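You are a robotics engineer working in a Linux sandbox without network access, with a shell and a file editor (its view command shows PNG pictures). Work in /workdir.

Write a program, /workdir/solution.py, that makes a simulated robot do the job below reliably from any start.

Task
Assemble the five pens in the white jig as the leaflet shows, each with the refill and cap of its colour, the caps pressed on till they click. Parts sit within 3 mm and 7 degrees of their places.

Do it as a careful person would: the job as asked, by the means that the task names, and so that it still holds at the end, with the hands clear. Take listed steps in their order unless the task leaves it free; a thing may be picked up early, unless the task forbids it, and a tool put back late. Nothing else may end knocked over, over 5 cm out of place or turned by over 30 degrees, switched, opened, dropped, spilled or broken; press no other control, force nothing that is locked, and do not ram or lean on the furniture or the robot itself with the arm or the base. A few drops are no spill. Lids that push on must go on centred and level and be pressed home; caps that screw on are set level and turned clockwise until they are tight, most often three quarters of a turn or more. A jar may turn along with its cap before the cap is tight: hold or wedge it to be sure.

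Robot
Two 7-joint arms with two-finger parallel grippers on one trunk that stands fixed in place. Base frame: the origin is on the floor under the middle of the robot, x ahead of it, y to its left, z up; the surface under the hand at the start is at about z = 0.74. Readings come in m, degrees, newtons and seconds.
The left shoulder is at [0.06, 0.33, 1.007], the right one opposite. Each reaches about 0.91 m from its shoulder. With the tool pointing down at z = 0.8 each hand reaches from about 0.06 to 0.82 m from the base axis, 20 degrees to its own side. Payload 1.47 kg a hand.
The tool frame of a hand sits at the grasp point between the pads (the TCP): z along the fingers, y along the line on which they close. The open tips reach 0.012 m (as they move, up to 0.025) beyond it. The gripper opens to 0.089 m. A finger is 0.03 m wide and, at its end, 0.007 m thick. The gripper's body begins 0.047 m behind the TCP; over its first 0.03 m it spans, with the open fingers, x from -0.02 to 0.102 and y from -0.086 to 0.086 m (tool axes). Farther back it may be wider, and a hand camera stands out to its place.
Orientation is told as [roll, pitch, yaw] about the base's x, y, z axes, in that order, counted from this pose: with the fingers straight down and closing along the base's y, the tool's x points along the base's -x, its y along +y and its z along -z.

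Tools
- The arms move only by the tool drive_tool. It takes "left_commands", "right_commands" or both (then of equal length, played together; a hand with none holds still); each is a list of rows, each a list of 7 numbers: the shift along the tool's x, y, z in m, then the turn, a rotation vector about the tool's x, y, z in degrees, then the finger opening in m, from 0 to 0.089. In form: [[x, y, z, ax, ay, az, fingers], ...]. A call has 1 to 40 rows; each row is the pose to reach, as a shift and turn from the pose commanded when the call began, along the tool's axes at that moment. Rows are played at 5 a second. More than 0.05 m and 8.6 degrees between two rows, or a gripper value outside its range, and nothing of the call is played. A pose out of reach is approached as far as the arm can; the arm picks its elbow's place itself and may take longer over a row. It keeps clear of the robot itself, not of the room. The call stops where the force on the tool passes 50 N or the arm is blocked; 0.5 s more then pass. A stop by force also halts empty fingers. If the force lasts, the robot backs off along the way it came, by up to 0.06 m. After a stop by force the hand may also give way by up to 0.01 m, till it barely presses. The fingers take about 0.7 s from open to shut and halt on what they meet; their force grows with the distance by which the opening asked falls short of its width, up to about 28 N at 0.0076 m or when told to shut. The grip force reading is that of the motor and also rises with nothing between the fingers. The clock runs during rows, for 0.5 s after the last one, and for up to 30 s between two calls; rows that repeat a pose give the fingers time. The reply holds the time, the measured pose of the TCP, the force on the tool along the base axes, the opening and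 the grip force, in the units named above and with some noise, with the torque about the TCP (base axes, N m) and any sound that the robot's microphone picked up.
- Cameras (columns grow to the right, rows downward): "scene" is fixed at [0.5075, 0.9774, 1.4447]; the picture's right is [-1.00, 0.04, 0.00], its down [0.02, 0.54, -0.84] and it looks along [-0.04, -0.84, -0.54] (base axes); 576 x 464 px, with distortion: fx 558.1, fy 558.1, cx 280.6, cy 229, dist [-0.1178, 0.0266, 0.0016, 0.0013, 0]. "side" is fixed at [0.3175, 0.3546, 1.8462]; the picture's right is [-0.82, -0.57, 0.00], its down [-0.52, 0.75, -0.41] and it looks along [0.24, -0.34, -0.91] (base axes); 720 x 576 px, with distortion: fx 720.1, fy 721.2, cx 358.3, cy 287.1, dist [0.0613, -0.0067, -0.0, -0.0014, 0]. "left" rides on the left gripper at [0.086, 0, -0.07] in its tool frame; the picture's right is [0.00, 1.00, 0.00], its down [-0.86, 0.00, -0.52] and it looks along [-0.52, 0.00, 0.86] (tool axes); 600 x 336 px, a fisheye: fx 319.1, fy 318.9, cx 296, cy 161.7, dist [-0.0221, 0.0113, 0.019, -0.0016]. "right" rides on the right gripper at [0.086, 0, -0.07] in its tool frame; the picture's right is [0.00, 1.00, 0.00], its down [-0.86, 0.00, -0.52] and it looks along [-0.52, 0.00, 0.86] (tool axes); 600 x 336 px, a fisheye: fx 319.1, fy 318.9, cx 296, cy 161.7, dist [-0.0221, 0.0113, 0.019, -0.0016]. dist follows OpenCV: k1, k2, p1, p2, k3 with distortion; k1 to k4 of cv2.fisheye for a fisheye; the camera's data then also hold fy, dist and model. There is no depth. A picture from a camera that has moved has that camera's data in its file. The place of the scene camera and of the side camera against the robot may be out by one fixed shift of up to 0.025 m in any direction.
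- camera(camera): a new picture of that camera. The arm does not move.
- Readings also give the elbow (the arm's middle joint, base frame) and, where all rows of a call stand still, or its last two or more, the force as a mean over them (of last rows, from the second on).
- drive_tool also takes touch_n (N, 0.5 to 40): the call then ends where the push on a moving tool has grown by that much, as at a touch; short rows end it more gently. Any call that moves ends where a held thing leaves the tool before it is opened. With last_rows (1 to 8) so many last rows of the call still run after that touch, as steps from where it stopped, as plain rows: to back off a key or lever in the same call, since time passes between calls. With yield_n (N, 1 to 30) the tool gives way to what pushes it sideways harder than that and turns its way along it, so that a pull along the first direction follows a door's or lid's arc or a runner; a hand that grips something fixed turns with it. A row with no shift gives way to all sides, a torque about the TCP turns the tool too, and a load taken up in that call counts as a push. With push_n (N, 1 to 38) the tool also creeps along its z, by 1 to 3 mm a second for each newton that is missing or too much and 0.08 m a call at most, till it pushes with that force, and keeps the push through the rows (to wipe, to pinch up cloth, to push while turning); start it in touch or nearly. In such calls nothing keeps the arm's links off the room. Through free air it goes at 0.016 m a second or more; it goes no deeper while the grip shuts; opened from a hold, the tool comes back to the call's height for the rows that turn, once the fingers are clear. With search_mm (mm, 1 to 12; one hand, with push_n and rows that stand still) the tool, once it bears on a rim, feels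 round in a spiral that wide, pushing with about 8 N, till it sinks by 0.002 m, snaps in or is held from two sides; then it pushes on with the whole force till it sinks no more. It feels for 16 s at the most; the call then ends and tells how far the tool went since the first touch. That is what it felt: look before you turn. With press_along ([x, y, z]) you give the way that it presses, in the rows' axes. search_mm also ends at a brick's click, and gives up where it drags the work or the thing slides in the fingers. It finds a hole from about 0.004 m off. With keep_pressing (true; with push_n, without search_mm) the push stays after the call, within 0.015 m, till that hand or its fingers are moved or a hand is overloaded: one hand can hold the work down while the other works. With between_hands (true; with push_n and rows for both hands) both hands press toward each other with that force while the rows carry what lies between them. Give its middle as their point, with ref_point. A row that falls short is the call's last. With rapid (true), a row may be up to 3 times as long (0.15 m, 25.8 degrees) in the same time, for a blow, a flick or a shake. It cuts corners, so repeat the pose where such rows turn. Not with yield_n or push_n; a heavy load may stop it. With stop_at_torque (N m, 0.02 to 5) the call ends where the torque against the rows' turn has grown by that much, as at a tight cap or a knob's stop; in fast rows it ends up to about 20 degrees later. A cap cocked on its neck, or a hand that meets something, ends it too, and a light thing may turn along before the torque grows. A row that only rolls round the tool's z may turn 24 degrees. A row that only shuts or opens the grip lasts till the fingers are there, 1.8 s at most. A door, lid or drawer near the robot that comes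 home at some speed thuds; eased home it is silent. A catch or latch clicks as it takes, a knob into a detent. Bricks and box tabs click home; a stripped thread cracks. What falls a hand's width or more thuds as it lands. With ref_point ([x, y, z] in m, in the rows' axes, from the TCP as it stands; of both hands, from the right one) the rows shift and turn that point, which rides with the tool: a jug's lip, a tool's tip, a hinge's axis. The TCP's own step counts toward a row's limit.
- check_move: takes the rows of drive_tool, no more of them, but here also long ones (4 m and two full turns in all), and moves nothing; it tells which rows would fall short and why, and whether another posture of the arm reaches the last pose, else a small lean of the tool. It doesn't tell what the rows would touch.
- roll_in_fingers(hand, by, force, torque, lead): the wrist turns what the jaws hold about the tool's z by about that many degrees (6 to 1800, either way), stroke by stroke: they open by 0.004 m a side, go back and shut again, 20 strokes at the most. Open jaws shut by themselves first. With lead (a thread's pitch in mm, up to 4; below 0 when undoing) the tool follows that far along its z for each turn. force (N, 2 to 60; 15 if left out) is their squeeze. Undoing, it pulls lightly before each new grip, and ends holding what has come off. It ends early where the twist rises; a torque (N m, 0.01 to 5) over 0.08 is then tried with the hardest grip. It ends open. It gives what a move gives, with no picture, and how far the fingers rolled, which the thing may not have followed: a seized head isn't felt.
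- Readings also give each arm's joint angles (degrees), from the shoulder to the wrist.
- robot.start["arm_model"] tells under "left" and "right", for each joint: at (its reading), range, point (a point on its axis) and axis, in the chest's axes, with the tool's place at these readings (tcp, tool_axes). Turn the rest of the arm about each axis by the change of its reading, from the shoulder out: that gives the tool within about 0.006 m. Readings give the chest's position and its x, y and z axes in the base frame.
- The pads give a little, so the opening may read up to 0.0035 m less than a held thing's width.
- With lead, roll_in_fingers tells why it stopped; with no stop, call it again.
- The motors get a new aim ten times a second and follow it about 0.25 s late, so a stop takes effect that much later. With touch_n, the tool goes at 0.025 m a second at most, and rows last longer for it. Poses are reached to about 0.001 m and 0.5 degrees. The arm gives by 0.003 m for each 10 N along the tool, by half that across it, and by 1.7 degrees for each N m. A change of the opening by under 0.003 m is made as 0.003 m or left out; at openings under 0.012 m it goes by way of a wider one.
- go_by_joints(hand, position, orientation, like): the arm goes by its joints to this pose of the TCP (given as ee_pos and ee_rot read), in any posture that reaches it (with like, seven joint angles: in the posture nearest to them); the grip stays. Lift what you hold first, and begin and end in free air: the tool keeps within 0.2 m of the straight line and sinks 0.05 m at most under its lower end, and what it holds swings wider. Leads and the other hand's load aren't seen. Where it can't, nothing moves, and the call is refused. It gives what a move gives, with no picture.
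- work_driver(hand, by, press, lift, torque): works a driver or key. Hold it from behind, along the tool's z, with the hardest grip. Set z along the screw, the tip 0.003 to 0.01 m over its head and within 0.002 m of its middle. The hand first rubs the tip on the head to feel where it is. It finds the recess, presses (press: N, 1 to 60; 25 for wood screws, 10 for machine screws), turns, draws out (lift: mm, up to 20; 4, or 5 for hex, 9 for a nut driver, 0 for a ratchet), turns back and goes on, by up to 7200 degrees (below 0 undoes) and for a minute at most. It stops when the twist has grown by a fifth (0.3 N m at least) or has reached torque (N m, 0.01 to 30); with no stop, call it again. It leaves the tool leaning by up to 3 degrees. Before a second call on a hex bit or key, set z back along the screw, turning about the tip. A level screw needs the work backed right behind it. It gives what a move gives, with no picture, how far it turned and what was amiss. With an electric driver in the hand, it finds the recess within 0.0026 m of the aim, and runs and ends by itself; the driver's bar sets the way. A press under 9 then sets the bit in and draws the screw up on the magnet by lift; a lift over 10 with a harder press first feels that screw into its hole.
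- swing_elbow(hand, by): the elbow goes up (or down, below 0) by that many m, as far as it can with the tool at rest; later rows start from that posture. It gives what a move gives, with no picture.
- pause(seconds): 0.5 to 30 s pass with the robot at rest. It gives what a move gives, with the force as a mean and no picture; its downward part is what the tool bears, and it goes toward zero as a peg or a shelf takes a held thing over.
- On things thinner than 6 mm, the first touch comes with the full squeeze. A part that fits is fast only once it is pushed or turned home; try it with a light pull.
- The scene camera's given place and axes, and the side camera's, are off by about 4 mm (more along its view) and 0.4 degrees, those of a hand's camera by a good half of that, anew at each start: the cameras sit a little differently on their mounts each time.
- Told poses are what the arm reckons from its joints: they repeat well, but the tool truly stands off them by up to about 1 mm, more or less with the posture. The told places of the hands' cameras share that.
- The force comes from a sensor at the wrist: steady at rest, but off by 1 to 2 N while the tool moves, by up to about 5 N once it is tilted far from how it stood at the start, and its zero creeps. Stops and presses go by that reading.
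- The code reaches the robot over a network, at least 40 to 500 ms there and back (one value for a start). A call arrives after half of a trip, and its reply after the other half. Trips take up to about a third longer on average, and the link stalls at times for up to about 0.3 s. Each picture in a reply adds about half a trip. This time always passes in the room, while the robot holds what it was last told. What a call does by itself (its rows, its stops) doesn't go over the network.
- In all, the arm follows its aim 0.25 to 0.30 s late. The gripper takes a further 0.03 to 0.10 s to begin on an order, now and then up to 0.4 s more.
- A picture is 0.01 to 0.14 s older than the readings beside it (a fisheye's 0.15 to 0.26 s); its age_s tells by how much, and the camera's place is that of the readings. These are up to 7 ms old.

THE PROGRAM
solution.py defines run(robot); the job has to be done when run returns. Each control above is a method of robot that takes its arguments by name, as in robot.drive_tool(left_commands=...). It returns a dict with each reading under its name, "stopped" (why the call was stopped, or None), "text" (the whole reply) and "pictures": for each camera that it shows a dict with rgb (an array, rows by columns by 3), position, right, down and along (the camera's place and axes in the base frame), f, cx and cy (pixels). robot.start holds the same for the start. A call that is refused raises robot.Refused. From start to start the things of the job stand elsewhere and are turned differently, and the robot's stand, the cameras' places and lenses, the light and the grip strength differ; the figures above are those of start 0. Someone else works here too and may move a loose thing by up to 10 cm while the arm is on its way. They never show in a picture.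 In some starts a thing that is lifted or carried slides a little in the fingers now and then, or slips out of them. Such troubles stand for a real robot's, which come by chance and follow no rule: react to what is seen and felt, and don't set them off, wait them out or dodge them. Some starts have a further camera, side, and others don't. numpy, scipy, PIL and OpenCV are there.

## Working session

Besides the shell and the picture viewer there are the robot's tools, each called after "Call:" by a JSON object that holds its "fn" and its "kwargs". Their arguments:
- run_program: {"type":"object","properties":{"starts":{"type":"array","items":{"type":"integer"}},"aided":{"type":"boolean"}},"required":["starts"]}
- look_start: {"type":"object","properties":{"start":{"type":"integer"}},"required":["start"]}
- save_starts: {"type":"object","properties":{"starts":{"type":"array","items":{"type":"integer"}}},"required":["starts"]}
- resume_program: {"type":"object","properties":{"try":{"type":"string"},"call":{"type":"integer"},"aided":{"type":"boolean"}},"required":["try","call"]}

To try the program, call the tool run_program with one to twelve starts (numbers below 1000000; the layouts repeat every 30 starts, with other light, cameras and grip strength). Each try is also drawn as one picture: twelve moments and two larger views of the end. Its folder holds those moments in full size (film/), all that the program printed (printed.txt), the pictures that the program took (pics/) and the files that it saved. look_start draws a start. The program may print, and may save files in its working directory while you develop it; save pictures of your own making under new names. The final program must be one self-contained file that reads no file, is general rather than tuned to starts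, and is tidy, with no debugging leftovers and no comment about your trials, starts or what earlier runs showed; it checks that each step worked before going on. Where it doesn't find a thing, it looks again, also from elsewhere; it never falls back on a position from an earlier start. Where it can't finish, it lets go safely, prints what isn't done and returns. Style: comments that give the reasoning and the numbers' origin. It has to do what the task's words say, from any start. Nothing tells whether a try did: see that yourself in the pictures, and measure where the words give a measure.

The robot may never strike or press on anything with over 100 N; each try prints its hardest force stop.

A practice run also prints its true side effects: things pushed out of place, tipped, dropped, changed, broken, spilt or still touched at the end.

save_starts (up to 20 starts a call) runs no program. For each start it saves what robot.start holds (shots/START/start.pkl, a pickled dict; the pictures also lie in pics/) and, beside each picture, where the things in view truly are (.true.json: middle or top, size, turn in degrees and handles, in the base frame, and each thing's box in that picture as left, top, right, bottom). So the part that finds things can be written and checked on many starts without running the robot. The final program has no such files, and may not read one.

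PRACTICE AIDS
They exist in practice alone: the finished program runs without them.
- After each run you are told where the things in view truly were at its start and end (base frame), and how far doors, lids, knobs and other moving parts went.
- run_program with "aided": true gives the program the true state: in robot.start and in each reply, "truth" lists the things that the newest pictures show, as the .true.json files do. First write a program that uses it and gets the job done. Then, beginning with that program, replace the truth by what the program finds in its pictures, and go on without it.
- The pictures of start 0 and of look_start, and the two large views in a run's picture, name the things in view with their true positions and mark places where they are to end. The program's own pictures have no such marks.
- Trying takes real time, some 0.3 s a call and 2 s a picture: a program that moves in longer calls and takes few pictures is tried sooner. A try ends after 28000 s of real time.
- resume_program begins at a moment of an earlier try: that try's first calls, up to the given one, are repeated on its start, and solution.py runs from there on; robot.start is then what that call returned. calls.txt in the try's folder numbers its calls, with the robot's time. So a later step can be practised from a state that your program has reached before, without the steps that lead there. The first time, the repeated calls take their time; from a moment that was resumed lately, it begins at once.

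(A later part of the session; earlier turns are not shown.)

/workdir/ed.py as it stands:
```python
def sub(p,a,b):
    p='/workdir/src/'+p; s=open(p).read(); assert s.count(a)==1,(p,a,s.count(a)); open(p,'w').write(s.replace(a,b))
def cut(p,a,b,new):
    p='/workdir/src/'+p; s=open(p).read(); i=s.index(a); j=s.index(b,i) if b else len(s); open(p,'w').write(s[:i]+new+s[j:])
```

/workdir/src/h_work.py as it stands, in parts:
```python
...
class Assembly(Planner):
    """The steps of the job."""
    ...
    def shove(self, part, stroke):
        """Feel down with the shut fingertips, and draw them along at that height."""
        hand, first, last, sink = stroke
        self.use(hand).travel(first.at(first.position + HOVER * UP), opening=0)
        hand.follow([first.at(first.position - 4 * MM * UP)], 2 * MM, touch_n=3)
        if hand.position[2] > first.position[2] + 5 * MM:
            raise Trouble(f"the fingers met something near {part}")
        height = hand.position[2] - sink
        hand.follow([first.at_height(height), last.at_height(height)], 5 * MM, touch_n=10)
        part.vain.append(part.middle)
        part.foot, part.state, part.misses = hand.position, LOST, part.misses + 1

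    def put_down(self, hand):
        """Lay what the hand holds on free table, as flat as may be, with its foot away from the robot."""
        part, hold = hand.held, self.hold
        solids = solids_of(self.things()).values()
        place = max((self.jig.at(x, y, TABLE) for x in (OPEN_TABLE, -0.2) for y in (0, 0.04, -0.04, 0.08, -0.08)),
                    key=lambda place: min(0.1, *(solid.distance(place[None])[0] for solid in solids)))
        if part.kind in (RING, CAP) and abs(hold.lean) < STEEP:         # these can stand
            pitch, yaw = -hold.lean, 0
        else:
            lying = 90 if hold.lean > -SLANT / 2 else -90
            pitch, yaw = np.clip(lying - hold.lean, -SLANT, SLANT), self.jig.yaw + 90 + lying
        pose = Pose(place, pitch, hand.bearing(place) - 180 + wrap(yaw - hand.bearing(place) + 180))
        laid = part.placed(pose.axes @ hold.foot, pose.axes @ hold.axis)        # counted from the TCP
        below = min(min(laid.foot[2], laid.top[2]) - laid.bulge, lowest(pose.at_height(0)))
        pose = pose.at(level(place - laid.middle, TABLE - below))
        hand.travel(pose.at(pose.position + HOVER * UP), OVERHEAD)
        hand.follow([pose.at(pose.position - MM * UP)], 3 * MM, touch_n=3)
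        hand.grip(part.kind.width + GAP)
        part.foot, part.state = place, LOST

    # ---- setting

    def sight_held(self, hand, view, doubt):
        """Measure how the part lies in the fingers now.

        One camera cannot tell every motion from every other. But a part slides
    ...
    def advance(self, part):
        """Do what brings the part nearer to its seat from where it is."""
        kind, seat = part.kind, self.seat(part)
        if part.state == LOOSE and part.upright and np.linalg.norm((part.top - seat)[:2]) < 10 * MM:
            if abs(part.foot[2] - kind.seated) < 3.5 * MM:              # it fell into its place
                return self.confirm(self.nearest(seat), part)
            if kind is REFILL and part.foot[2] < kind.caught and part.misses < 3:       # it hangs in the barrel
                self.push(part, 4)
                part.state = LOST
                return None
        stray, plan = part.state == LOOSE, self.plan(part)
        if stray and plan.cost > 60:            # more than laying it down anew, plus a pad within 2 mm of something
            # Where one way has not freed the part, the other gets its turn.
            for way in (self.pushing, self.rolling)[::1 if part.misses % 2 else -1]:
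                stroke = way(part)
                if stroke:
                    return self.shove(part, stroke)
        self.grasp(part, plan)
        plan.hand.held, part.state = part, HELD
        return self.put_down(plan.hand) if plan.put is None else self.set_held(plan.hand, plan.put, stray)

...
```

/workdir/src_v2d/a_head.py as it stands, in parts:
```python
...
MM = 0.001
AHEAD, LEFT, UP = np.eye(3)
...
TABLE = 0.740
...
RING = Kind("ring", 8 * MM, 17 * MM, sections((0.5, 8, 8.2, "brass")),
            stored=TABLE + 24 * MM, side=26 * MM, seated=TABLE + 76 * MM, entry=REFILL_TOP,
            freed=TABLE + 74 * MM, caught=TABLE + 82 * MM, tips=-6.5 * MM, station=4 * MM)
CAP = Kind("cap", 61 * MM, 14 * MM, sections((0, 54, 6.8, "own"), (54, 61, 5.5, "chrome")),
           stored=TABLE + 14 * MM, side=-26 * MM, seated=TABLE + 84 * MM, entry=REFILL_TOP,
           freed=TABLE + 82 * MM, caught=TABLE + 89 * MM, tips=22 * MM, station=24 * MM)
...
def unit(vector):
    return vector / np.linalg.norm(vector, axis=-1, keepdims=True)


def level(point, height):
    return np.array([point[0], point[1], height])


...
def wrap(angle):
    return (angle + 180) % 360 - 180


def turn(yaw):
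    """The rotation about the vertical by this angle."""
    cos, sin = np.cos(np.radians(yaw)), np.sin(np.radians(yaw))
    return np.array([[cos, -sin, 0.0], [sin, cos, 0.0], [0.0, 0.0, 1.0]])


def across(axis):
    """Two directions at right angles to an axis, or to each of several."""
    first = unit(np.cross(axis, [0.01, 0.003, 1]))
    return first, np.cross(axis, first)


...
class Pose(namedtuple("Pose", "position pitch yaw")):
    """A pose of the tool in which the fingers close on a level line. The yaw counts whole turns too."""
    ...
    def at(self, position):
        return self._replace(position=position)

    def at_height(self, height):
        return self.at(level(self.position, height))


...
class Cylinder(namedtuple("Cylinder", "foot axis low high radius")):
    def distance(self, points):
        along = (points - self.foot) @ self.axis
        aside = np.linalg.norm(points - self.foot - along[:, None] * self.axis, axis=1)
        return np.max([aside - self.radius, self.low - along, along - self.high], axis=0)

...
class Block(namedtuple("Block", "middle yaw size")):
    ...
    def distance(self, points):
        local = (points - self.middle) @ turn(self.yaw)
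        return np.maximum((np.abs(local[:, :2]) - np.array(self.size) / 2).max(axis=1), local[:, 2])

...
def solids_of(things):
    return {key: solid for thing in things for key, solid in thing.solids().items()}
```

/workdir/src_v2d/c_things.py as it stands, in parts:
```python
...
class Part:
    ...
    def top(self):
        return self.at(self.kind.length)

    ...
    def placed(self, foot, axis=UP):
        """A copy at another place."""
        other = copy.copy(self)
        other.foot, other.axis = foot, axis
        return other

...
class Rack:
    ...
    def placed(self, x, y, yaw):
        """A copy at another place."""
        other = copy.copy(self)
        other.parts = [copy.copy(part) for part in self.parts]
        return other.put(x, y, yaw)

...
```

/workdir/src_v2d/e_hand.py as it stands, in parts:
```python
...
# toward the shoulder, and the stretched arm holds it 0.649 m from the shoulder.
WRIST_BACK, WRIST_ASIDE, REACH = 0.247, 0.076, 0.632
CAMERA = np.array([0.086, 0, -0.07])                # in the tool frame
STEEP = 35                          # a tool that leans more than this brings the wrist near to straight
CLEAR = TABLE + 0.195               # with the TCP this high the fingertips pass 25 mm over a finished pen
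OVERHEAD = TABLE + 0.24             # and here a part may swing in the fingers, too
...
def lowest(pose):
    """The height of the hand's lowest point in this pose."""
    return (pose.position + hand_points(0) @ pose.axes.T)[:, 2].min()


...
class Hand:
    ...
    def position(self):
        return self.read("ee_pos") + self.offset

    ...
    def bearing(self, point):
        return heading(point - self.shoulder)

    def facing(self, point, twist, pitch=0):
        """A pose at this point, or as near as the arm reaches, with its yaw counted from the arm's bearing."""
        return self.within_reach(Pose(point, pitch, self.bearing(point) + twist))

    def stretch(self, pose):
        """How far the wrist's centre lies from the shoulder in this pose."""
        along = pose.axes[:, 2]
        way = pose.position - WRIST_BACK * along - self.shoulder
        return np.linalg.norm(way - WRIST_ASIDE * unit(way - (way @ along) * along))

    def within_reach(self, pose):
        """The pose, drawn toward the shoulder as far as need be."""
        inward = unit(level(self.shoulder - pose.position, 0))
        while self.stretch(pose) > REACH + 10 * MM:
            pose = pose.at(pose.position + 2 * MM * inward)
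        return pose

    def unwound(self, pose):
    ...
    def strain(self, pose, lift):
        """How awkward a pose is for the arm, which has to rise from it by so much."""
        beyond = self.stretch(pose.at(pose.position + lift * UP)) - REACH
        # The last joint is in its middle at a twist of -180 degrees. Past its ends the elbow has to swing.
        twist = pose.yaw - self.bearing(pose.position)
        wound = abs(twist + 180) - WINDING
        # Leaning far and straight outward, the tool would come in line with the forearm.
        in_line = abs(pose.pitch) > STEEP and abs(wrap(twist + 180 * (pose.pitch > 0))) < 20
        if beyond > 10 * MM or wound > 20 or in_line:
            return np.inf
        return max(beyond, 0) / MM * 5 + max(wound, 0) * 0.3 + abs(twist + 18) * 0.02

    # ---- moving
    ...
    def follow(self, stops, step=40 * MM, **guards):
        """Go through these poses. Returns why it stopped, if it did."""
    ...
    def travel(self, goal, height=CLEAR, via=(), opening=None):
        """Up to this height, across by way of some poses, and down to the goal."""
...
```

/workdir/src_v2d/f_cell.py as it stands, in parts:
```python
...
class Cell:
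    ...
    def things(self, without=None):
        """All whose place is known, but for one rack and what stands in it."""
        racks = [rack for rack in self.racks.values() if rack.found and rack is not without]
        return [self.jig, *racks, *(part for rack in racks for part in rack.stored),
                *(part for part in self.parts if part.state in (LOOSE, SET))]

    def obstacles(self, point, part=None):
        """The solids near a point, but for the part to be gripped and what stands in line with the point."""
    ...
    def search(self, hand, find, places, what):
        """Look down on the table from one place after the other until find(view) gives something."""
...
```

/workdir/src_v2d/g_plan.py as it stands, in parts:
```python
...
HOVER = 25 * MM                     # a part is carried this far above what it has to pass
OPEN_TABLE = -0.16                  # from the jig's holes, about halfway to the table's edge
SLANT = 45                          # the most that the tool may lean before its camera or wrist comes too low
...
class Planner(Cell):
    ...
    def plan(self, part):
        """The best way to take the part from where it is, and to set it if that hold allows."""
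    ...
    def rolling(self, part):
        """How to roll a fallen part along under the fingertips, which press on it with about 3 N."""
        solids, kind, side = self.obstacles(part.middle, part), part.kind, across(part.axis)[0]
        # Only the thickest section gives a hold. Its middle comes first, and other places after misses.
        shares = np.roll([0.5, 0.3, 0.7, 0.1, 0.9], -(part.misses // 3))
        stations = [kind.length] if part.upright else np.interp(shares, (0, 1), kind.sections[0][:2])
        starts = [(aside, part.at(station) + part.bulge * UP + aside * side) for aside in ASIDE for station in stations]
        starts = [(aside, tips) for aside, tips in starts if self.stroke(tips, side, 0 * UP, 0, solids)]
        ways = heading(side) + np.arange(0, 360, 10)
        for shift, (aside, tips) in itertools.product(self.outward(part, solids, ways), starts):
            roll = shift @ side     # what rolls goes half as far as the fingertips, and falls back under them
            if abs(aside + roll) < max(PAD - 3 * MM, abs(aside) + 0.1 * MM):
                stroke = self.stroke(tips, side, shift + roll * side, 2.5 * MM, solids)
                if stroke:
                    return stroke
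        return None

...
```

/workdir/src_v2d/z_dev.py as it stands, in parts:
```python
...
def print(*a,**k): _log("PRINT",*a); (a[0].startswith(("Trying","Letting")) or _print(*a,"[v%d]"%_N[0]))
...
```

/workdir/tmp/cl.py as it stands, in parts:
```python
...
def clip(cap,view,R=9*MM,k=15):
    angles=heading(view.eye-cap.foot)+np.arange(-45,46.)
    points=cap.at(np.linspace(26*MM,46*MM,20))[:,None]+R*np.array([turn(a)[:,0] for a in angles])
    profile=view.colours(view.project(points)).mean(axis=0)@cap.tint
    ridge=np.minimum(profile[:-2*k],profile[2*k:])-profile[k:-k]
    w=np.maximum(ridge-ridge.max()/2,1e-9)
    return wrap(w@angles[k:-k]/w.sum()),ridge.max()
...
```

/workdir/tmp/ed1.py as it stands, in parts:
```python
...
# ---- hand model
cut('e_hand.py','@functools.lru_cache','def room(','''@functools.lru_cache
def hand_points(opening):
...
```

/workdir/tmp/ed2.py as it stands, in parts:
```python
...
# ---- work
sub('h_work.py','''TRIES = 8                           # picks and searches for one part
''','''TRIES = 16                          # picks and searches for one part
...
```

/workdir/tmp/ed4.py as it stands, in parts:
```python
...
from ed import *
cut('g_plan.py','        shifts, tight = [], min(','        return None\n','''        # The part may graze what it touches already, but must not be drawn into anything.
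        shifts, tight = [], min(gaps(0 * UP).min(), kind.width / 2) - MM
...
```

```bash
cd /workdir && python3 - <<'E'
from ed import *
sub('e_hand.py','''WRIST_BACK, WRIST_ASIDE, REACH = 0.247, 0.076, 0.632
''','''WRIST_BACK, WRIST_ASIDE, REACH = 0.247, 0.076, 0.632
FOLDED = 0.25                       # with the wrist nearer than this, small moves swing the elbow far out
''')
sub('e_hand.py','''        """The pose, drawn toward the shoulder as far as need be."""
        inward = unit(level(self.shoulder - pose.position, 0))
        while self.stretch(pose) > REACH + 10 * MM:
            pose = pose.at(pose.position + 2 * MM * inward)
        return pose
''','''        """The pose, drawn toward the shoulder or away from it as far as need be."""
        inward = unit(level(self.shoulder - pose.position, 0))
        while self.stretch(pose) > REACH + 10 * MM:
            pose = pose.at(pose.position + 2 * MM * inward)
        while self.stretch(pose) < FOLDED - 10 * MM:
            pose = pose.at(pose.position - 2 * MM * inward)
        return pose
''')
sub('e_hand.py','''        beyond = self.stretch(pose.at(pose.position + lift * UP)) - REACH
''','''        beyond = self.stretch(pose.at(pose.position + lift * UP)) - REACH
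        spare = self.stretch(pose) - FOLDED
''')
sub('e_hand.py','''        if beyond > 10 * MM or wound > 20 or in_line:
            return np.inf
        return max(beyond, 0) / MM * 5 + max(wound, 0) * 0.3 + abs(twist + 18) * 0.02
''','''        if beyond > 10 * MM or spare < 0 or wound > 20 or in_line:
            return np.inf
        return 5 * max(beyond / MM, 0) + 0.2 * max(60 - spare / MM, 0) + 0.3 * max(wound, 0) + 0.02 * abs(twist + 18)
''')
sub('g_plan.py','''        solids, kind, side = self.obstacles(part.middle, part), part.kind, across(part.axis)[0]
''','''        if any(rack.solids()[rack.name].distance(level(part.middle, TABLE)[None]) < 0 for rack in self.racks.values()):
            return None             # a rack is so light that it would be dragged along
        solids, kind, side = self.obstacles(part.middle, part), part.kind, across(part.axis)[0]
''')
sub('h_work.py','''        hand.follow([first.at_height(height), last.at_height(height)], 5 * MM, touch_n=10)
''','''        hand.follow([first.at_height(height), last.at_height(height)], 5 * MM, touch_n=10 if sink > 0 else 3)
''')
sub('h_work.py','''        if stray and plan.cost > 60:            # more than laying it down anew, plus a pad within 2 mm of something
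''','''        # A cost of 60 means laying it down anew, with a pad within 2 mm of something. That gets two turns in three.
        if stray and plan.cost > (120 if part.misses % 3 else 60):
''')
cut('h_work.py','''        solids = solids_of(self.things()).values()
        place = max(''','''        hand.travel(pose.at(pose.position + HOVER * UP), OVERHEAD)''','''        solids = solids_of(self.things()).values()
        if part.kind in (RING, CAP) and abs(hold.lean) < STEEP:         # these can stand
            pitch, yaw = -hold.lean, 0
        else:
            lying = 90 if hold.lean > -SLANT / 2 else -90
            pitch, yaw = np.clip(lying - hold.lean, -SLANT, SLANT), self.jig.yaw + 90 + lying

        def laying(place):
            pose = Pose(place, pitch, hand.bearing(place) - 180 + wrap(yaw - hand.bearing(place) + 180))
            laid = part.placed(pose.axes @ hold.foot, pose.axes @ hold.axis)    # counted from the TCP
            below = min(min(laid.foot[2], laid.top[2]) - laid.bulge, lowest(pose.at_height(0)))
            return pose.at(level(place - laid.middle, TABLE - below))

        def worth(place):
            """Room all round, up to 0.1 m, less what the arm lacks of an easy stretch."""
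            cramped = max(FOLDED + 0.06 - hand.stretch(laying(place)), 0)
            return min(0.1, *(solid.distance(place[None])[0] for solid in solids)) - cramped

        place = max((self.jig.at(x, y, TABLE) for x in (OPEN_TABLE, -0.2, -0.13) for y in (0, 0.04, -0.04, 0.08, -0.08)),
                    key=worth)
        pose = laying(place)
''')
E
awk 'length>120 {print FILENAME": "FNR": "length}' src/[a-y]_*.py
cat > tmp/t23.py <<'E'
import sys; sys.path.insert(0,'/workdir')
from dv import *
import re
# stretch in the logged poses
S=[]
c=Assembly(types.SimpleNamespace(start={}))
for d in sorted(glob.glob('/workdir/runs/02[5-8]_start*')):
    for l in open(d+'/log.txt'):
        m=re.search(r'look (\d+) (\w+) \[(.*?)\] \[(.*?)\]',l)
        if m:
            h=getattr(c,m[2]); r=np.array(m[4].split(),float); p=Pose(np.array(m[3].split(),float),r[1],r[2]); S.append((round(h.stretch(p),3),d[14:],m[1],m[2],p.position.round(2),r.round()))
S.sort(key=lambda s:s[0]); a=np.array([s[0] for s in S]); print(len(S),[(t,int((a<t).sum())) for t in (.2,.24,.25,.28,.31)])
for s in [s for s in S if '028_start65' not in s[1]][:14]: print(*s)
E
python3 tmp/t23.py
```

```text
src/h_work.py: 87: 121Traceback (most recent call last):
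  File "/workdir/tmp/t23.py", line 11, in <module>
    h=getattr(c,m[2]); r=np.array(m[4].split(),float); p=Pose(np.array(m[3].split(),float),r[1],r[2]); S.append((round(h.stretch(p),3),d[14:],m[1],m[2],p.position.round(2),r.round()))
                         ~~~~~~~~^^^^^^^^^^^^^^^^^^^^
ValueError: could not convert string to float: '-0.2,'
```

```bash
cd /workdir && python3 - <<'E'
from ed import *
sub('h_work.py','''        place = max((self.jig.at(x, y, TABLE) for x in (OPEN_TABLE, -0.2, -0.13) for y in (0, 0.04, -0.04, 0.08, -0.08)),
                    key=worth)
''','''        places = itertools.product((OPEN_TABLE, -0.2, -0.13), (0, 0.04, -0.04, 0.08, -0.08))
        place = max((self.jig.at(x, y, TABLE) for x, y in places), key=worth)
''')
E
sed -i "s/m\[4\].split()/m[4].split(',')/" tmp/t23.py; python3 tmp/t23.py
```

```text
Traceback (most recent call last):
  File "/workdir/tmp/t23.py", line 8, in <module>
    for l in open(d+'/log.txt'):
             ~~~~^^^^^^^^^^^^^^
FileNotFoundError: [Errno 2] No such file or directory: '/workdir/runs/027_start32/log.txt'
```

```bash
cd /workdir && sed -i "s/02\[5-8\]/02[568]/" tmp/t23.py; python3 tmp/t23.py
```

```text
6175 [(0.2, 9), (0.24, 23), (0.25, 34), (0.28, 87), (0.31, 168)]
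0.169 028_start68 167 right [ 0.25 -0.04  0.81] [  -0.   46. -163.]
0.196 026_start32 148 left [0.37 0.11 0.8 ] [ -0.  45. 180.]
0.209 025_start25 522 right [ 0.43 -0.18  0.8 ] [ -0.  45. 168.]
0.213 028_start74 52 left [0.35 0.07 0.8 ] [   0.   45. -180.]
0.215 028_start74 82 left [0.36 0.08 0.8 ] [  0.  45. 180.]
0.222 028_start71 140 left [0.38 0.08 0.8 ] [   0.   45. -180.]
0.232 028_start68 192 right [ 0.38 -0.07  0.81] [  -0.   45. -180.]
0.244 025_start21 92 left [0.33 0.03 0.8 ] [   0.   45. -179.]
0.244 025_start29 126 right [ 0.36 -0.24  0.8 ] [  0.   0. -28.]
0.246 025_start48 55 right [ 0.32 -0.08  0.8 ] [ -0.  45. -73.]
0.248 026_start18 22 left [0.38 0.3  0.82] [ -0.  -0. -35.]
0.249 025_start48 22 left [0.38 0.3  0.82] [ -0.   0. -35.]
0.249 026_start48 22 left [0.38 0.3  0.82] [  0.   0. -35.]
0.25 028_start72 118 right [ 0.38 -0.3   0.8 ] [ -0.   0. -33.]
```

```bash
cd /workdir && python3 - <<'E'
from ed import *
sub('e_hand.py','FOLDED = 0.25   ','FOLDED = 0.24   ')
sub('e_hand.py','''        """The pose, drawn toward the shoulder or away from it as far as need be."""''','''        """The pose, drawn toward the shoulder as far as need be."""''')
sub('e_hand.py','''        while self.stretch(pose) < FOLDED - 10 * MM:
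            pose = pose.at(pose.position - 2 * MM * inward)
''','')
sub('e_hand.py','''        return self.within_reach(Pose(point, pitch, self.bearing(point) + twist))
''','''        pose = Pose(point, pitch, self.bearing(point) + twist)
        while self.stretch(pose) < FOLDED:
            pose = pose.at(pose.position + 2 * MM * turn(self.bearing(point))[:, 0])
        return self.within_reach(pose)
''')
sub('e_hand.py','''        spare = self.stretch(pose) - FOLDED
''','''        cramped = FOLDED - self.stretch(pose)
''')
sub('e_hand.py','''        if beyond > 10 * MM or spare < 0 or wound > 20 or in_line:
            return np.inf
        return 5 * max(beyond / MM, 0) + 0.2 * max(60 - spare / MM, 0) + 0.3 * max(wound, 0) + 0.02 * abs(twist + 18)
''','''        if beyond > 10 * MM or cramped > 50 * MM or wound > 20 or in_line:
            return np.inf
        return (5 * max(beyond, 0) + 0.6 * max(cramped, 0)) / MM + 0.3 * max(wound, 0) + 0.02 * abs(twist + 18)
''')
sub('h_work.py','''            cramped = max(FOLDED + 0.06 - hand.stretch(laying(place)), 0)
''','''            cramped = max(FOLDED - hand.stretch(laying(place)), 0)
''')
sub('h_work.py','less what the arm lacks of an easy stretch','less by how much the arm is cramped')
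E
./exp.sh e3; grep -n "^[0-9]*" runs/028_start65/calls.txt | wc -l; sed -n '/1132.0/q;p' runs/028_start65/log.txt | tail -3 | cut -c1-200
```

```text
1022
1124.8      . dr 18 {} [0.597, -0.1973, 0.8469] [0.2, -0.2, -96.1] F [1.5, 0.2, 0.4] op 0.0889 J [ 38  26 -27 106  14  51 -80]  
1124.8    look 140 right [ 0.597  -0.1973  0.8469] [0.2, -0.2, -96.1]
1127.5      . dr 8 {} [0.5977, -0.1968, 0.9349] [-0.2, -0.1, -96.1] F [1.4, 0.1, 0.1] op 0.0889 J [ 38  20 -28  99  10  64 -77]  
```

Call:
{"fn": "run_program", "kwargs": {"starts": [65,67,76,77,78,79,80,81,82,83,84,85], "aided": true}}

```text
start 65: the program ran to its end; ended at 1356 s after 661 calls; force stops 0; side effects: none; picture: runs/029_start65/film.png
truly, at the start (base frame, m): pen barrel middle [0.641, 0.195, 0.789], turned -102.0 degrees; pen refill middle [0.552, 0.159, 0.795], turned -102.0 degrees; centre ring middle [0.507, -0.191, 0.768], turned -91.0 degrees; pen barrel middle [0.523, 0.219, 0.789], turned -102.0 degrees; pen refill middle [0.67, 0.135, 0.795], turned -102.0 degrees; centre ring middle [0.547, -0.192, 0.768], turned -91.0 degrees; pen barrel middle [0.68, 0.187, 0.789], turned -102.0 degrees; pen refill middle [0.591, 0.151, 0.795], turned -102.0 degrees; centre ring middle [0.587, -0.193, 0.768], turned -91.0 degrees; pen barrel middle [0.562, 0.211, 0.789], turned -102.0 degrees; pen refill middle [0.512, 0.167, 0.795], turned -102.0 degrees; centre ring middle [0.627, -0.194, 0.768], turned -91.0 degrees; pen barrel middle [0.601, 0.203, 0.789], turned -102.0 degrees; pen refill middle [0.631, 0.143, 0.795], turned -102.0 degrees; centre ring middle [0.667, -0.194, 0.768], turned -91.0 degrees; pen cap middle [0.588, -0.245, 0.784], turned -91.0 degrees
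truly, at the end (base frame, m): pen barrel middle [0.538, 0.06, 0.789], turned -111.0 degrees; pen refill middle [0.538, 0.06, 0.813], turned -136.0 degrees; centre ring middle [0.538, 0.06, 0.82], turned -91.0 degrees; pen barrel middle [0.538, 0.02, 0.789], turned -122.0 degrees; pen refill middle [0.538, 0.02, 0.813], turned -28.0 degrees; centre ring middle [0.538, 0.021, 0.82], turned -135.0 degrees; pen barrel middle [0.538, -0.02, 0.789], turned -122.0 degrees; pen refill middle [0.538, -0.02, 0.813], turned -134.0 degrees; centre ring middle [0.538, -0.02, 0.82], turned -162.0 degrees; pen barrel middle [0.538, -0.06, 0.789], turned -124.0 degrees; pen refill middle [0.538, -0.06, 0.813], turned -145.0 degrees; centre ring middle [0.539, -0.06, 0.82], turned -111.0 degrees; pen barrel middle [0.538, -0.1, 0.789], turned -129.0 degrees; pen refill middle [0.539, -0.1, 0.813], turned -146.0 degrees; centre ring middle [0.538, -0.1, 0.82], turned -79.0 degrees; pen cap middle [0.539, 0.06, 0.855], turned -88.0 degrees
All five pens are assembled. [v173]

start 67: the program ran to its end; ended at 1648 s after 762 calls; force stops 0; side effects: none; picture: runs/029_start67/film.png
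truly, at the start (base frame, m): pen barrel middle [0.602, 0.085, 0.789], turned -81.0 degrees; pen refill middle [0.531, 0.02, 0.795], turned -81.0 degrees; centre ring middle [0.548, -0.273, 0.768], turned -103.0 degrees; pen barrel middle [0.483, 0.066, 0.789], turned -81.0 degrees; pen refill middle [0.65, 0.039, 0.795], turned -81.0 degrees; centre ring middle [0.587, -0.282, 0.768], turned -103.0 degrees; pen barrel middle [0.641, 0.092, 0.789], turned -81.0 degrees; pen refill middle [0.571, 0.027, 0.795], turned -81.0 degrees; centre ring middle [0.626, -0.291, 0.768], turned -103.0 degrees; pen barrel middle [0.523, 0.073, 0.789], turned -81.0 degrees; pen refill middle [0.492, 0.014, 0.795], turned -81.0 degrees; centre ring middle [0.665, -0.3, 0.768], turned -103.0 degrees; pen barrel middle [0.562, 0.079, 0.789], turned -81.0 degrees; pen refill middle [0.611, 0.033, 0.795], turned -81.0 degrees; centre ring middle [0.704, -0.309, 0.768], turned -103.0 degrees; pen cap middle [0.616, -0.342, 0.784], turned -103.0 degrees
truly, at the end (base frame, m): pen barrel middle [0.638, -0.04, 0.789], turned -97.0 degrees; pen refill middle [0.638, -0.04, 0.813], turned -94.0 degrees; centre ring middle [0.638, -0.04, 0.82], turned -106.0 degrees; pen barrel middle [0.638, -0.08, 0.789], turned -91.0 degrees; pen refill middle [0.638, -0.08, 0.813], turned -112.0 degrees; centre ring middle [0.638, -0.08, 0.82], turned -107.0 degrees; pen barrel middle [0.638, -0.119, 0.789], turned -105.0 degrees; pen refill middle [0.638, -0.12, 0.813], turned -92.0 degrees; centre ring middle [0.638, -0.119, 0.82], turned -126.0 degrees; pen barrel middle [0.638, -0.16, 0.789], turned 92.0 degrees; pen refill middle [0.638, -0.16, 0.813], turned -29.0 degrees; centre ring middle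 [0.638, -0.16, 0.82], turned -141.0 degrees; pen barrel middle [0.638, -0.2, 0.789], turned -102.0 degrees; pen refill middle [0.637, -0.2, 0.813], turned -102.0 degrees; centre ring middle [0.638, -0.2, 0.82], turned -83.0 degrees; pen cap middle [0.64, -0.04, 0.855], turned -90.0 degrees
All five pens are assembled. [v198]

start 76: the program ran to its end; ended at 2992 s after 1438 calls; force stops 0; side effects: none; picture: runs/029_start76/film.png
truly, at the start (base frame, m): pen barrel middle [0.591, 0.209, 0.789], turned -95.0 degrees; pen refill middle [0.507, 0.162, 0.795], turned -95.0 degrees; centre ring middle [0.582, -0.194, 0.768], turned -127.0 degrees; pen barrel middle [0.471, 0.219, 0.789], turned -95.0 degrees; pen refill middle [0.627, 0.152, 0.795], turned -95.0 degrees; centre ring middle [0.614, -0.218, 0.768], turned -127.0 degrees; pen barrel middle [0.631, 0.205, 0.789], turned -95.0 degrees; pen refill middle [0.547, 0.159, 0.795], turned -95.0 degrees; centre ring middle [0.646, -0.242, 0.768], turned -127.0 degrees; pen barrel middle [0.511, 0.215, 0.789], turned -95.0 degrees; pen refill middle [0.467, 0.166, 0.795], turned -95.0 degrees; centre ring middle [0.678, -0.266, 0.768], turned -127.0 degrees; pen barrel middle [0.551, 0.212, 0.789], turned -95.0 degrees; pen refill middle [0.588, 0.156, 0.795], turned -95.0 degrees; centre ring middle [0.71, -0.29, 0.768], turned -127.0 degrees; pen cap middle [0.616, -0.284, 0.784], turned -127.0 degrees
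truly, at the end (base frame, m): pen barrel middle [0.638, 0.06, 0.789], turned -106.0 degrees; pen refill middle [0.639, 0.06, 0.813], turned -94.0 degrees; centre ring middle [0.638, 0.06, 0.82], turned -51.0 degrees; pen barrel middle [0.638, 0.02, 0.789], turned -105.0 degrees; pen refill middle [0.639, 0.02, 0.813], turned -103.0 degrees; centre ring middle [0.638, 0.02, 0.82], turned -172.0 degrees; pen barrel middle [0.638, -0.02, 0.789], turned -119.0 degrees; pen refill middle [0.638, -0.02, 0.813], turned -106.0 degrees; centre ring middle [0.638, -0.02, 0.82], turned -176.0 degrees; pen barrel middle [0.638, -0.06, 0.789], turned -99.0 degrees; pen refill middle [0.638, -0.06, 0.813], turned -99.0 degrees; centre ring middle [0.638, -0.06, 0.82], turned -102.0 degrees; pen barrel middle [0.638, -0.099, 0.789], turned -122.0 degrees; pen refill middle [0.638, -0.099, 0.813], turned 44.0 degrees; centre ring middle [0.638, -0.099, 0.82], turned -77.0 degrees; pen cap middle [0.64, 0.06, 0.855], turned -90.0 degrees
Not done: the cap of pen 3 is not in its place. [v353]

start 77: the program ran to its end; ended at 1753 s after 699 calls; force stops 0; side effects: none; picture: runs/029_start77/film.png
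truly, at the start (base frame, m): pen barrel middle [0.731, 0.231, 0.789], turned -81.0 degrees; pen refill middle [0.661, 0.166, 0.795], turned -81.0 degrees; centre ring middle [0.533, -0.127, 0.768], turned -119.0 degrees; pen barrel middle [0.613, 0.212, 0.789], turned -81.0 degrees; pen refill middle [0.78, 0.186, 0.795], turned -81.0 degrees; centre ring middle [0.569, -0.146, 0.768], turned -119.0 degrees; pen barrel middle [0.771, 0.238, 0.789], turned -81.0 degrees; pen refill middle [0.701, 0.172, 0.795], turned -81.0 degrees; centre ring middle [0.604, -0.165, 0.768], turned -119.0 degrees; pen barrel middle [0.652, 0.218, 0.789], turned -81.0 degrees; pen refill middle [0.622, 0.159, 0.795], turned -81.0 degrees; centre ring middle [0.639, -0.184, 0.768], turned -119.0 degrees; pen barrel middle [0.692, 0.225, 0.789], turned -81.0 degrees; pen refill middle [0.741, 0.179, 0.795], turned -81.0 degrees; centre ring middle [0.674, -0.204, 0.768], turned -119.0 degrees; pen cap middle [0.58, -0.212, 0.784], turned -119.0 degrees
truly, at the end (base frame, m): pen barrel middle [0.688, 0.061, 0.789], turned -92.0 degrees; pen refill middle [0.688, 0.06, 0.813], turned -86.0 degrees; centre ring middle [0.687, 0.06, 0.82], turned -75.0 degrees; pen barrel middle [0.688, 0.02, 0.789], turned -89.0 degrees; pen refill middle [0.689, 0.02, 0.813], turned -44.0 degrees; centre ring middle [0.688, 0.021, 0.82], turned 26.0 degrees; pen barrel middle [0.688, -0.02, 0.789], turned -98.0 degrees; pen refill middle [0.688, -0.02, 0.813], turned -99.0 degrees; centre ring middle [0.688, -0.02, 0.82], turned -88.0 degrees; pen barrel middle [0.688, -0.06, 0.789], turned 172.0 degrees; pen refill middle [0.689, -0.06, 0.813], turned -96.0 degrees; centre ring middle [0.689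, -0.06, 0.82], turned -96.0 degrees; pen barrel middle [0.688, -0.1, 0.789], turned -78.0 degrees; pen refill middle [0.688, -0.099, 0.813], turned -48.0 degrees; centre ring middle [0.687, -0.1, 0.82], turned -113.0 degrees; pen cap middle [0.689, 0.06, 0.855], turned -89.0 degrees
All five pens are assembled. [v187]

start 78: the program ran to its end; ended at 1882 s after 934 calls; force stops 0; side effects: none; picture: runs/029_start78/film.png
truly, at the start (base frame, m): pen barrel middle [0.495, 0.281, 0.789], turned -97.0 degrees; pen refill middle [0.41, 0.239, 0.795], turned -97.0 degrees; centre ring middle [0.484, -0.112, 0.768], turned -118.0 degrees; pen barrel middle [0.376, 0.296, 0.789], turned -97.0 degrees; pen refill middle [0.529, 0.224, 0.795], turned -97.0 degrees; centre ring middle [0.519, -0.131, 0.768], turned -118.0 degrees; pen barrel middle [0.535, 0.276, 0.789], turned -97.0 degrees; pen refill middle [0.449, 0.234, 0.795], turned -97.0 degrees; centre ring middle [0.554, -0.15, 0.768], turned -118.0 degrees; pen barrel middle [0.416, 0.291, 0.789], turned -97.0 degrees; pen refill middle [0.37, 0.244, 0.795], turned -97.0 degrees; centre ring middle [0.59, -0.169, 0.768], turned -118.0 degrees; pen barrel middle [0.456, 0.286, 0.789], turned -97.0 degrees; pen refill middle [0.49, 0.228, 0.795], turned -97.0 degrees; centre ring middle [0.625, -0.187, 0.768], turned -118.0 degrees; pen cap middle [0.531, -0.197, 0.784], turned -118.0 degrees
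truly, at the end (base frame, m): pen barrel middle [0.538, 0.11, 0.789], turned -108.0 degrees; pen refill middle [0.538, 0.11, 0.813], turned -60.0 degrees; centre ring middle [0.538, 0.11, 0.82], turned -91.0 degrees; pen barrel middle [0.538, 0.071, 0.789], turned -110.0 degrees; pen refill middle [0.538, 0.071, 0.813], turned -120.0 degrees; centre ring middle [0.538, 0.071, 0.82], turned -173.0 degrees; pen barrel middle [0.538, 0.03, 0.789], turned -100.0 degrees; pen refill middle [0.538, 0.03, 0.813], turned -113.0 degrees; centre ring middle [0.538, 0.03, 0.82], turned -154.0 degrees; pen barrel middle [0.538, -0.01, 0.789], turned -156.0 degrees; pen refill middle [0.538, -0.01, 0.813], turned -126.0 degrees; centre ring middle [0.539, -0.01, 0.82], turned -171.0 degrees; pen barrel middle [0.538, -0.05, 0.789], turned -125.0 degrees; pen refill middle [0.538, -0.05, 0.813], turned -123.0 degrees; centre ring middle [0.538, -0.05, 0.82], turned -59.0 degrees; pen cap middle [0.54, 0.11, 0.855], turned -89.0 degrees
All five pens are assembled. [v246]

start 79: the program ran to its end; ended at 1593 s after 690 calls; force stops 0; side effects: none; picture: runs/029_start79/film.png
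truly, at the start (base frame, m): pen barrel middle [0.743, 0.189, 0.789], turned -109.0 degrees; pen refill middle [0.65, 0.166, 0.795], turned -109.0 degrees; centre ring middle [0.536, -0.253, 0.768], turned -102.0 degrees; pen barrel middle [0.629, 0.229, 0.789], turned -109.0 degrees; pen refill middle [0.763, 0.126, 0.795], turned -109.0 degrees; centre ring middle [0.575, -0.262, 0.768], turned -102.0 degrees; pen barrel middle [0.781, 0.176, 0.789], turned -109.0 degrees; pen refill middle [0.688, 0.152, 0.795], turned -109.0 degrees; centre ring middle [0.614, -0.271, 0.768], turned -102.0 degrees; pen barrel middle [0.667, 0.216, 0.789], turned -109.0 degrees; pen refill middle [0.612, 0.179, 0.795], turned -109.0 degrees; centre ring middle [0.653, -0.279, 0.768], turned -102.0 degrees; pen barrel middle [0.705, 0.203, 0.789], turned -109.0 degrees; pen refill middle [0.726, 0.139, 0.795], turned -109.0 degrees; centre ring middle [0.692, -0.288, 0.768], turned -102.0 degrees; pen cap middle [0.605, -0.322, 0.784], turned -102.0 degrees
truly, at the end (base frame, m): pen barrel middle [0.639, 0.01, 0.789], turned -41.0 degrees; pen refill middle [0.639, 0.011, 0.813], turned -164.0 degrees; centre ring middle [0.639, 0.011, 0.82], turned -98.0 degrees; pen barrel middle [0.638, -0.03, 0.789], turned -122.0 degrees; pen refill middle [0.638, -0.03, 0.813], turned -130.0 degrees; centre ring middle [0.638, -0.03, 0.82], turned -111.0 degrees; pen barrel middle [0.638, -0.07, 0.789], turned -133.0 degrees; pen refill middle [0.638, -0.07, 0.813], turned -130.0 degrees; centre ring middle [0.638, -0.07, 0.82], turned -101.0 degrees; pen barrel middle [0.638, -0.11, 0.789], turned -135.0 degrees; pen refill middle [0.638, -0.11, 0.813], turned -135.0 degrees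; centre ring middle [0.639, -0.11, 0.82], turned -78.0 degrees; pen barrel middle [0.638, -0.149, 0.789], turned -129.0 degrees; pen refill middle [0.639, -0.149, 0.813], turned -129.0 degrees; centre ring middle [0.638, -0.149, 0.82], turned -72.0 degrees; pen cap middle [0.64, 0.011, 0.855], turned -91.0 degrees
All five pens are assembled. [v186]

start 80: the program ran to its end; ended at 1330 s after 704 calls; force stops 0; side effects: none; picture: runs/029_start80/film.png
truly, at the start (base frame, m): pen barrel middle [0.75, 0.155, 0.789], turned -94.0 degrees; pen refill middle [0.667, 0.107, 0.795], turned -94.0 degrees; centre ring middle [0.541, -0.252, 0.768], turned -98.0 degrees; pen barrel middle [0.631, 0.163, 0.789], turned -94.0 degrees; pen refill middle [0.787, 0.099, 0.795], turned -94.0 degrees; centre ring middle [0.581, -0.257, 0.768], turned -98.0 degrees; pen barrel middle [0.79, 0.152, 0.789], turned -94.0 degrees; pen refill middle [0.707, 0.105, 0.795], turned -94.0 degrees; centre ring middle [0.62, -0.263, 0.768], turned -98.0 degrees; pen barrel middle [0.67, 0.16, 0.789], turned -94.0 degrees; pen refill middle [0.627, 0.11, 0.795], turned -94.0 degrees; centre ring middle [0.66, -0.268, 0.768], turned -98.0 degrees; pen barrel middle [0.71, 0.158, 0.789], turned -94.0 degrees; pen refill middle [0.748, 0.102, 0.795], turned -94.0 degrees; centre ring middle [0.7, -0.273, 0.768], turned -98.0 degrees; pen cap middle [0.615, -0.314, 0.784], turned -98.0 degrees
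truly, at the end (base frame, m): pen barrel middle [0.638, 0.01, 0.789], turned -118.0 degrees; pen refill middle [0.638, 0.01, 0.813], turned -89.0 degrees; centre ring middle [0.638, 0.01, 0.82], turned -99.0 degrees; pen barrel middle [0.638, -0.03, 0.789], turned -118.0 degrees; pen refill middle [0.639, -0.03, 0.813], turned -126.0 degrees; centre ring middle [0.638, -0.029, 0.82], turned -105.0 degrees; pen barrel middle [0.638, -0.07, 0.789], turned -139.0 degrees; pen refill middle [0.638, -0.07, 0.813], turned -134.0 degrees; centre ring middle [0.638, -0.07, 0.82], turned -175.0 degrees; pen barrel middle [0.639, -0.11, 0.789], turned -52.0 degrees; pen refill middle [0.639, -0.11, 0.813], turned -103.0 degrees; centre ring middle [0.639, -0.11, 0.82], turned -109.0 degrees; pen barrel middle [0.638, -0.15, 0.789], turned -124.0 degrees; pen refill middle [0.638, -0.149, 0.813], turned 89.0 degrees; centre ring middle [0.638, -0.15, 0.82], turned -81.0 degrees; pen cap middle [0.64, 0.01, 0.855], turned -91.0 degrees
All five pens are assembled. [v188]

start 81: the program ran to its end; ended at 2017 s after 942 calls; force stops 0; side effects: none; picture: runs/029_start81/film.png
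truly, at the start (base frame, m): pen barrel middle [0.553, 0.161, 0.789], turned -81.0 degrees; pen refill middle [0.483, 0.096, 0.795], turned -81.0 degrees; centre ring middle [0.425, -0.314, 0.768], turned -62.0 degrees; pen barrel middle [0.434, 0.142, 0.789], turned -81.0 degrees; pen refill middle [0.601, 0.115, 0.795], turned -81.0 degrees; centre ring middle [0.46, -0.295, 0.768], turned -62.0 degrees; pen barrel middle [0.592, 0.167, 0.789], turned -81.0 degrees; pen refill middle [0.522, 0.102, 0.795], turned -81.0 degrees; centre ring middle [0.496, -0.276, 0.768], turned -62.0 degrees; pen barrel middle [0.474, 0.148, 0.789], turned -81.0 degrees; pen refill middle [0.443, 0.089, 0.795], turned -81.0 degrees; centre ring middle [0.531, -0.257, 0.768], turned -62.0 degrees; pen barrel middle [0.513, 0.154, 0.789], turned -81.0 degrees; pen refill middle [0.562, 0.109, 0.795], turned -81.0 degrees; centre ring middle [0.566, -0.238, 0.768], turned -62.0 degrees; pen cap middle [0.522, -0.321, 0.784], turned -62.0 degrees
truly, at the end (base frame, m): pen barrel middle [0.538, 0.01, 0.789], turned -94.0 degrees; pen refill middle [0.537, 0.009, 0.813], turned -100.0 degrees; centre ring middle [0.537, 0.009, 0.82], turned -81.0 degrees; pen barrel middle [0.538, -0.03, 0.789], turned -25.0 degrees; pen refill middle [0.537, -0.031, 0.813], turned -62.0 degrees; centre ring middle [0.537, -0.031, 0.82], turned -92.0 degrees; pen barrel middle [0.538, -0.07, 0.789], turned -106.0 degrees; pen refill middle [0.538, -0.07, 0.813], turned -114.0 degrees; centre ring middle [0.538, -0.07, 0.82], turned 151.0 degrees; pen barrel middle [0.539, -0.11, 0.789], turned -106.0 degrees; pen refill middle [0.539, -0.11, 0.813], turned -95.0 degrees; centre ring middle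 [0.538, -0.11, 0.82], turned -99.0 degrees; pen barrel middle [0.538, -0.149, 0.789], turned -156.0 degrees; pen refill middle [0.537, -0.15, 0.813], turned -159.0 degrees; centre ring middle [0.538, -0.15, 0.82], turned -118.0 degrees; pen cap middle [0.538, 0.009, 0.855], turned -91.0 degrees
All five pens are assembled. [v261]

start 82: the program ran to its end; ended at 1690 s after 729 calls; force stops 0; side effects: none; picture: runs/029_start82/film.png
truly, at the start (base frame, m): pen barrel middle [0.51, 0.254, 0.789], turned -109.0 degrees; pen refill middle [0.418, 0.229, 0.795], turned -109.0 degrees; centre ring middle [0.491, -0.114, 0.768], turned -112.0 degrees; pen barrel middle [0.397, 0.293, 0.789], turned -109.0 degrees; pen refill middle [0.531, 0.191, 0.795], turned -109.0 degrees; centre ring middle [0.528, -0.128, 0.768], turned -112.0 degrees; pen barrel middle [0.548, 0.241, 0.789], turned -109.0 degrees; pen refill middle [0.455, 0.216, 0.795], turned -109.0 degrees; centre ring middle [0.565, -0.143, 0.768], turned -112.0 degrees; pen barrel middle [0.434, 0.28, 0.789], turned -109.0 degrees; pen refill middle [0.38, 0.242, 0.795], turned -109.0 degrees; centre ring middle [0.602, -0.158, 0.768], turned -112.0 degrees; pen barrel middle [0.472, 0.267, 0.789], turned -109.0 degrees; pen refill middle [0.494, 0.203, 0.795], turned -109.0 degrees; centre ring middle [0.639, -0.173, 0.768], turned -112.0 degrees; pen cap middle [0.547, -0.192, 0.784], turned -112.0 degrees
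truly, at the end (base frame, m): pen barrel middle [0.538, 0.11, 0.789], turned -113.0 degrees; pen refill middle [0.538, 0.109, 0.813], turned -123.0 degrees; centre ring middle [0.538, 0.11, 0.82], turned -101.0 degrees; pen barrel middle [0.538, 0.07, 0.789], turned -124.0 degrees; pen refill middle [0.538, 0.07, 0.813], turned 85.0 degrees; centre ring middle [0.538, 0.07, 0.82], turned 172.0 degrees; pen barrel middle [0.538, 0.03, 0.789], turned -102.0 degrees; pen refill middle [0.538, 0.03, 0.813], turned -131.0 degrees; centre ring middle [0.538, 0.03, 0.82], turned -106.0 degrees; pen barrel middle [0.538, -0.01, 0.789], turned -139.0 degrees; pen refill middle [0.539, -0.01, 0.813], turned -129.0 degrees; centre ring middle [0.538, -0.01, 0.82], turned -106.0 degrees; pen barrel middle [0.538, -0.05, 0.789], turned -65.0 degrees; pen refill middle [0.537, -0.049, 0.813], turned -125.0 degrees; centre ring middle [0.537, -0.049, 0.82], turned 63.0 degrees; pen cap middle [0.539, 0.11, 0.855], turned -91.0 degrees
All five pens are assembled. [v191]

start 83: the program ran to its end; ended at 3607 s after 1443 calls; force stops 0; side effects: none; picture: runs/029_start83/film.png
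truly, at the start (base frame, m): pen barrel middle [0.495, 0.24, 0.789], turned -87.0 degrees; pen refill middle [0.418, 0.183, 0.795], turned -87.0 degrees; centre ring middle [0.489, -0.19, 0.768], turned -90.0 degrees; pen barrel middle [0.375, 0.234, 0.789], turned -87.0 degrees; pen refill middle [0.538, 0.189, 0.795], turned -87.0 degrees; centre ring middle [0.529, -0.191, 0.768], turned -90.0 degrees; pen barrel middle [0.535, 0.242, 0.789], turned -87.0 degrees; pen refill middle [0.458, 0.185, 0.795], turned -87.0 degrees; centre ring middle [0.569, -0.191, 0.768], turned -90.0 degrees; pen barrel middle [0.415, 0.236, 0.789], turned -87.0 degrees; pen refill middle [0.378, 0.181, 0.795], turned -87.0 degrees; centre ring middle [0.609, -0.191, 0.768], turned -90.0 degrees; pen barrel middle [0.455, 0.238, 0.789], turned -87.0 degrees; pen refill middle [0.498, 0.187, 0.795], turned -87.0 degrees; centre ring middle [0.649, -0.191, 0.768], turned -90.0 degrees; pen cap middle [0.571, -0.243, 0.784], turned -90.0 degrees
truly, at the end (base frame, m): pen barrel middle [0.538, 0.11, 0.789], turned -102.0 degrees; pen refill middle [0.538, 0.11, 0.813], turned -90.0 degrees; centre ring middle [0.538, 0.11, 0.82], turned -99.0 degrees; pen barrel middle [0.538, 0.07, 0.789], turned -94.0 degrees; pen refill middle [0.538, 0.07, 0.813], turned -63.0 degrees; centre ring middle [0.538, 0.07, 0.82], turned -157.0 degrees; pen barrel middle [0.586, -0.016, 0.747], turned -179.0 degrees; pen refill middle [0.458, 0.185, 0.795], turned -87.0 degrees; centre ring middle [0.57, -0.19, 0.768], turned -90.0 degrees; pen barrel middle [0.538, -0.01, 0.789], turned -102.0 degrees; pen refill middle [0.538, -0.01, 0.813], turned -105.0 degrees; centre ring middle [0.538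, -0.01, 0.82], turned -97.0 degrees; pen barrel middle [0.538, -0.05, 0.789], turned -111.0 degrees; pen refill middle [0.539, -0.05, 0.813], turned -102.0 degrees; centre ring middle [0.538, -0.05, 0.82], turned -113.0 degrees; pen cap middle [0.539, 0.11, 0.855], turned -90.0 degrees
Not done: the barrel of pen 3 is not in its place. [v484]

start 84: the program ran to its end; ended at 1495 s after 738 calls; force stops 0; side effects: none; picture: runs/029_start84/film.png
truly, at the start (base frame, m): pen barrel middle [0.617, 0.267, 0.789], turned -107.0 degrees; pen refill middle [0.526, 0.24, 0.795], turned -107.0 degrees; centre ring middle [0.46, -0.142, 0.768], turned -78.0 degrees; pen barrel middle [0.503, 0.303, 0.789], turned -107.0 degrees; pen refill middle [0.64, 0.205, 0.795], turned -107.0 degrees; centre ring middle [0.499, -0.134, 0.768], turned -78.0 degrees; pen barrel middle [0.656, 0.256, 0.789], turned -107.0 degrees; pen refill middle [0.564, 0.228, 0.795], turned -107.0 degrees; centre ring middle [0.538, -0.126, 0.768], turned -78.0 degrees; pen barrel middle [0.541, 0.291, 0.789], turned -107.0 degrees; pen refill middle [0.487, 0.252, 0.795], turned -107.0 degrees; centre ring middle [0.578, -0.118, 0.768], turned -78.0 degrees; pen barrel middle [0.579, 0.279, 0.789], turned -107.0 degrees; pen refill middle [0.603, 0.216, 0.795], turned -107.0 degrees; centre ring middle [0.617, -0.109, 0.768], turned -78.0 degrees; pen cap middle [0.551, -0.176, 0.784], turned -78.0 degrees
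truly, at the end (base frame, m): pen barrel middle [0.538, 0.11, 0.789], turned -104.0 degrees; pen refill middle [0.538, 0.11, 0.813], turned -111.0 degrees; centre ring middle [0.538, 0.11, 0.82], turned -141.0 degrees; pen barrel middle [0.538, 0.07, 0.789], turned -129.0 degrees; pen refill middle [0.539, 0.071, 0.813], turned -119.0 degrees; centre ring middle [0.538, 0.071, 0.82], turned -105.0 degrees; pen barrel middle [0.538, 0.03, 0.789], turned -117.0 degrees; pen refill middle [0.538, 0.03, 0.813], turned -118.0 degrees; centre ring middle [0.538, 0.03, 0.82], turned -103.0 degrees; pen barrel middle [0.538, -0.01, 0.789], turned 80.0 degrees; pen refill middle [0.538, -0.009, 0.813], turned -128.0 degrees; centre ring middle [0.538, -0.01, 0.82], turned -103.0 degrees; pen barrel middle [0.538, -0.05, 0.789], turned -118.0 degrees; pen refill middle [0.538, -0.05, 0.813], turned -155.0 degrees; centre ring middle [0.538, -0.05, 0.82], turned -73.0 degrees; pen cap middle [0.54, 0.11, 0.855], turned -89.0 degrees
All five pens are assembled. [v188]

start 85: the program ran to its end; ended at 2751 s after 1122 calls; force stops 0; side effects: none; picture: runs/029_start85/film.png
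truly, at the start (base frame, m): pen barrel middle [0.485, 0.194, 0.789], turned -128.0 degrees; pen refill middle [0.39, 0.201, 0.795], turned -128.0 degrees; centre ring middle [0.484, -0.223, 0.768], turned -92.0 degrees; pen barrel middle [0.391, 0.268, 0.789], turned -128.0 degrees; pen refill middle [0.485, 0.128, 0.795], turned -128.0 degrees; centre ring middle [0.524, -0.225, 0.768], turned -92.0 degrees; pen barrel middle [0.517, 0.17, 0.789], turned -128.0 degrees; pen refill middle [0.422, 0.177, 0.795], turned -128.0 degrees; centre ring middle [0.564, -0.227, 0.768], turned -92.0 degrees; pen barrel middle [0.422, 0.243, 0.789], turned -128.0 degrees; pen refill middle [0.358, 0.226, 0.795], turned -128.0 degrees; centre ring middle [0.604, -0.228, 0.768], turned -92.0 degrees; pen barrel middle [0.454, 0.219, 0.789], turned -128.0 degrees; pen refill middle [0.454, 0.152, 0.795], turned -128.0 degrees; centre ring middle [0.644, -0.23, 0.768], turned -92.0 degrees; pen cap middle [0.563, -0.279, 0.784], turned -92.0 degrees
truly, at the end (base frame, m): pen barrel middle [0.538, 0.06, 0.789], turned -140.0 degrees; pen refill middle [0.538, 0.06, 0.813], turned -111.0 degrees; centre ring middle [0.539, 0.06, 0.82], turned -76.0 degrees; pen barrel middle [0.538, 0.02, 0.789], turned -145.0 degrees; pen refill middle [0.538, 0.02, 0.813], turned -114.0 degrees; centre ring middle [0.539, 0.02, 0.82], turned -111.0 degrees; pen barrel middle [0.538, -0.019, 0.789], turned -166.0 degrees; pen refill middle [0.538, -0.02, 0.813], turned -97.0 degrees; centre ring middle [0.538, -0.019, 0.82], turned -109.0 degrees; pen barrel middle [0.538, -0.06, 0.789], turned -105.0 degrees; pen refill middle [0.538, -0.06, 0.813], turned -105.0 degrees; centre ring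 middle [0.537, -0.06, 0.82], turned -62.0 degrees; pen barrel middle [0.539, -0.1, 0.789], turned -46.0 degrees; pen refill middle [0.539, -0.1, 0.813], turned -34.0 degrees; centre ring middle [0.539, -0.1, 0.82], turned 4.0 degrees; pen cap middle [0.54, 0.06, 0.855], turned -87.0 degrees
All five pens are assembled. [v338]
```

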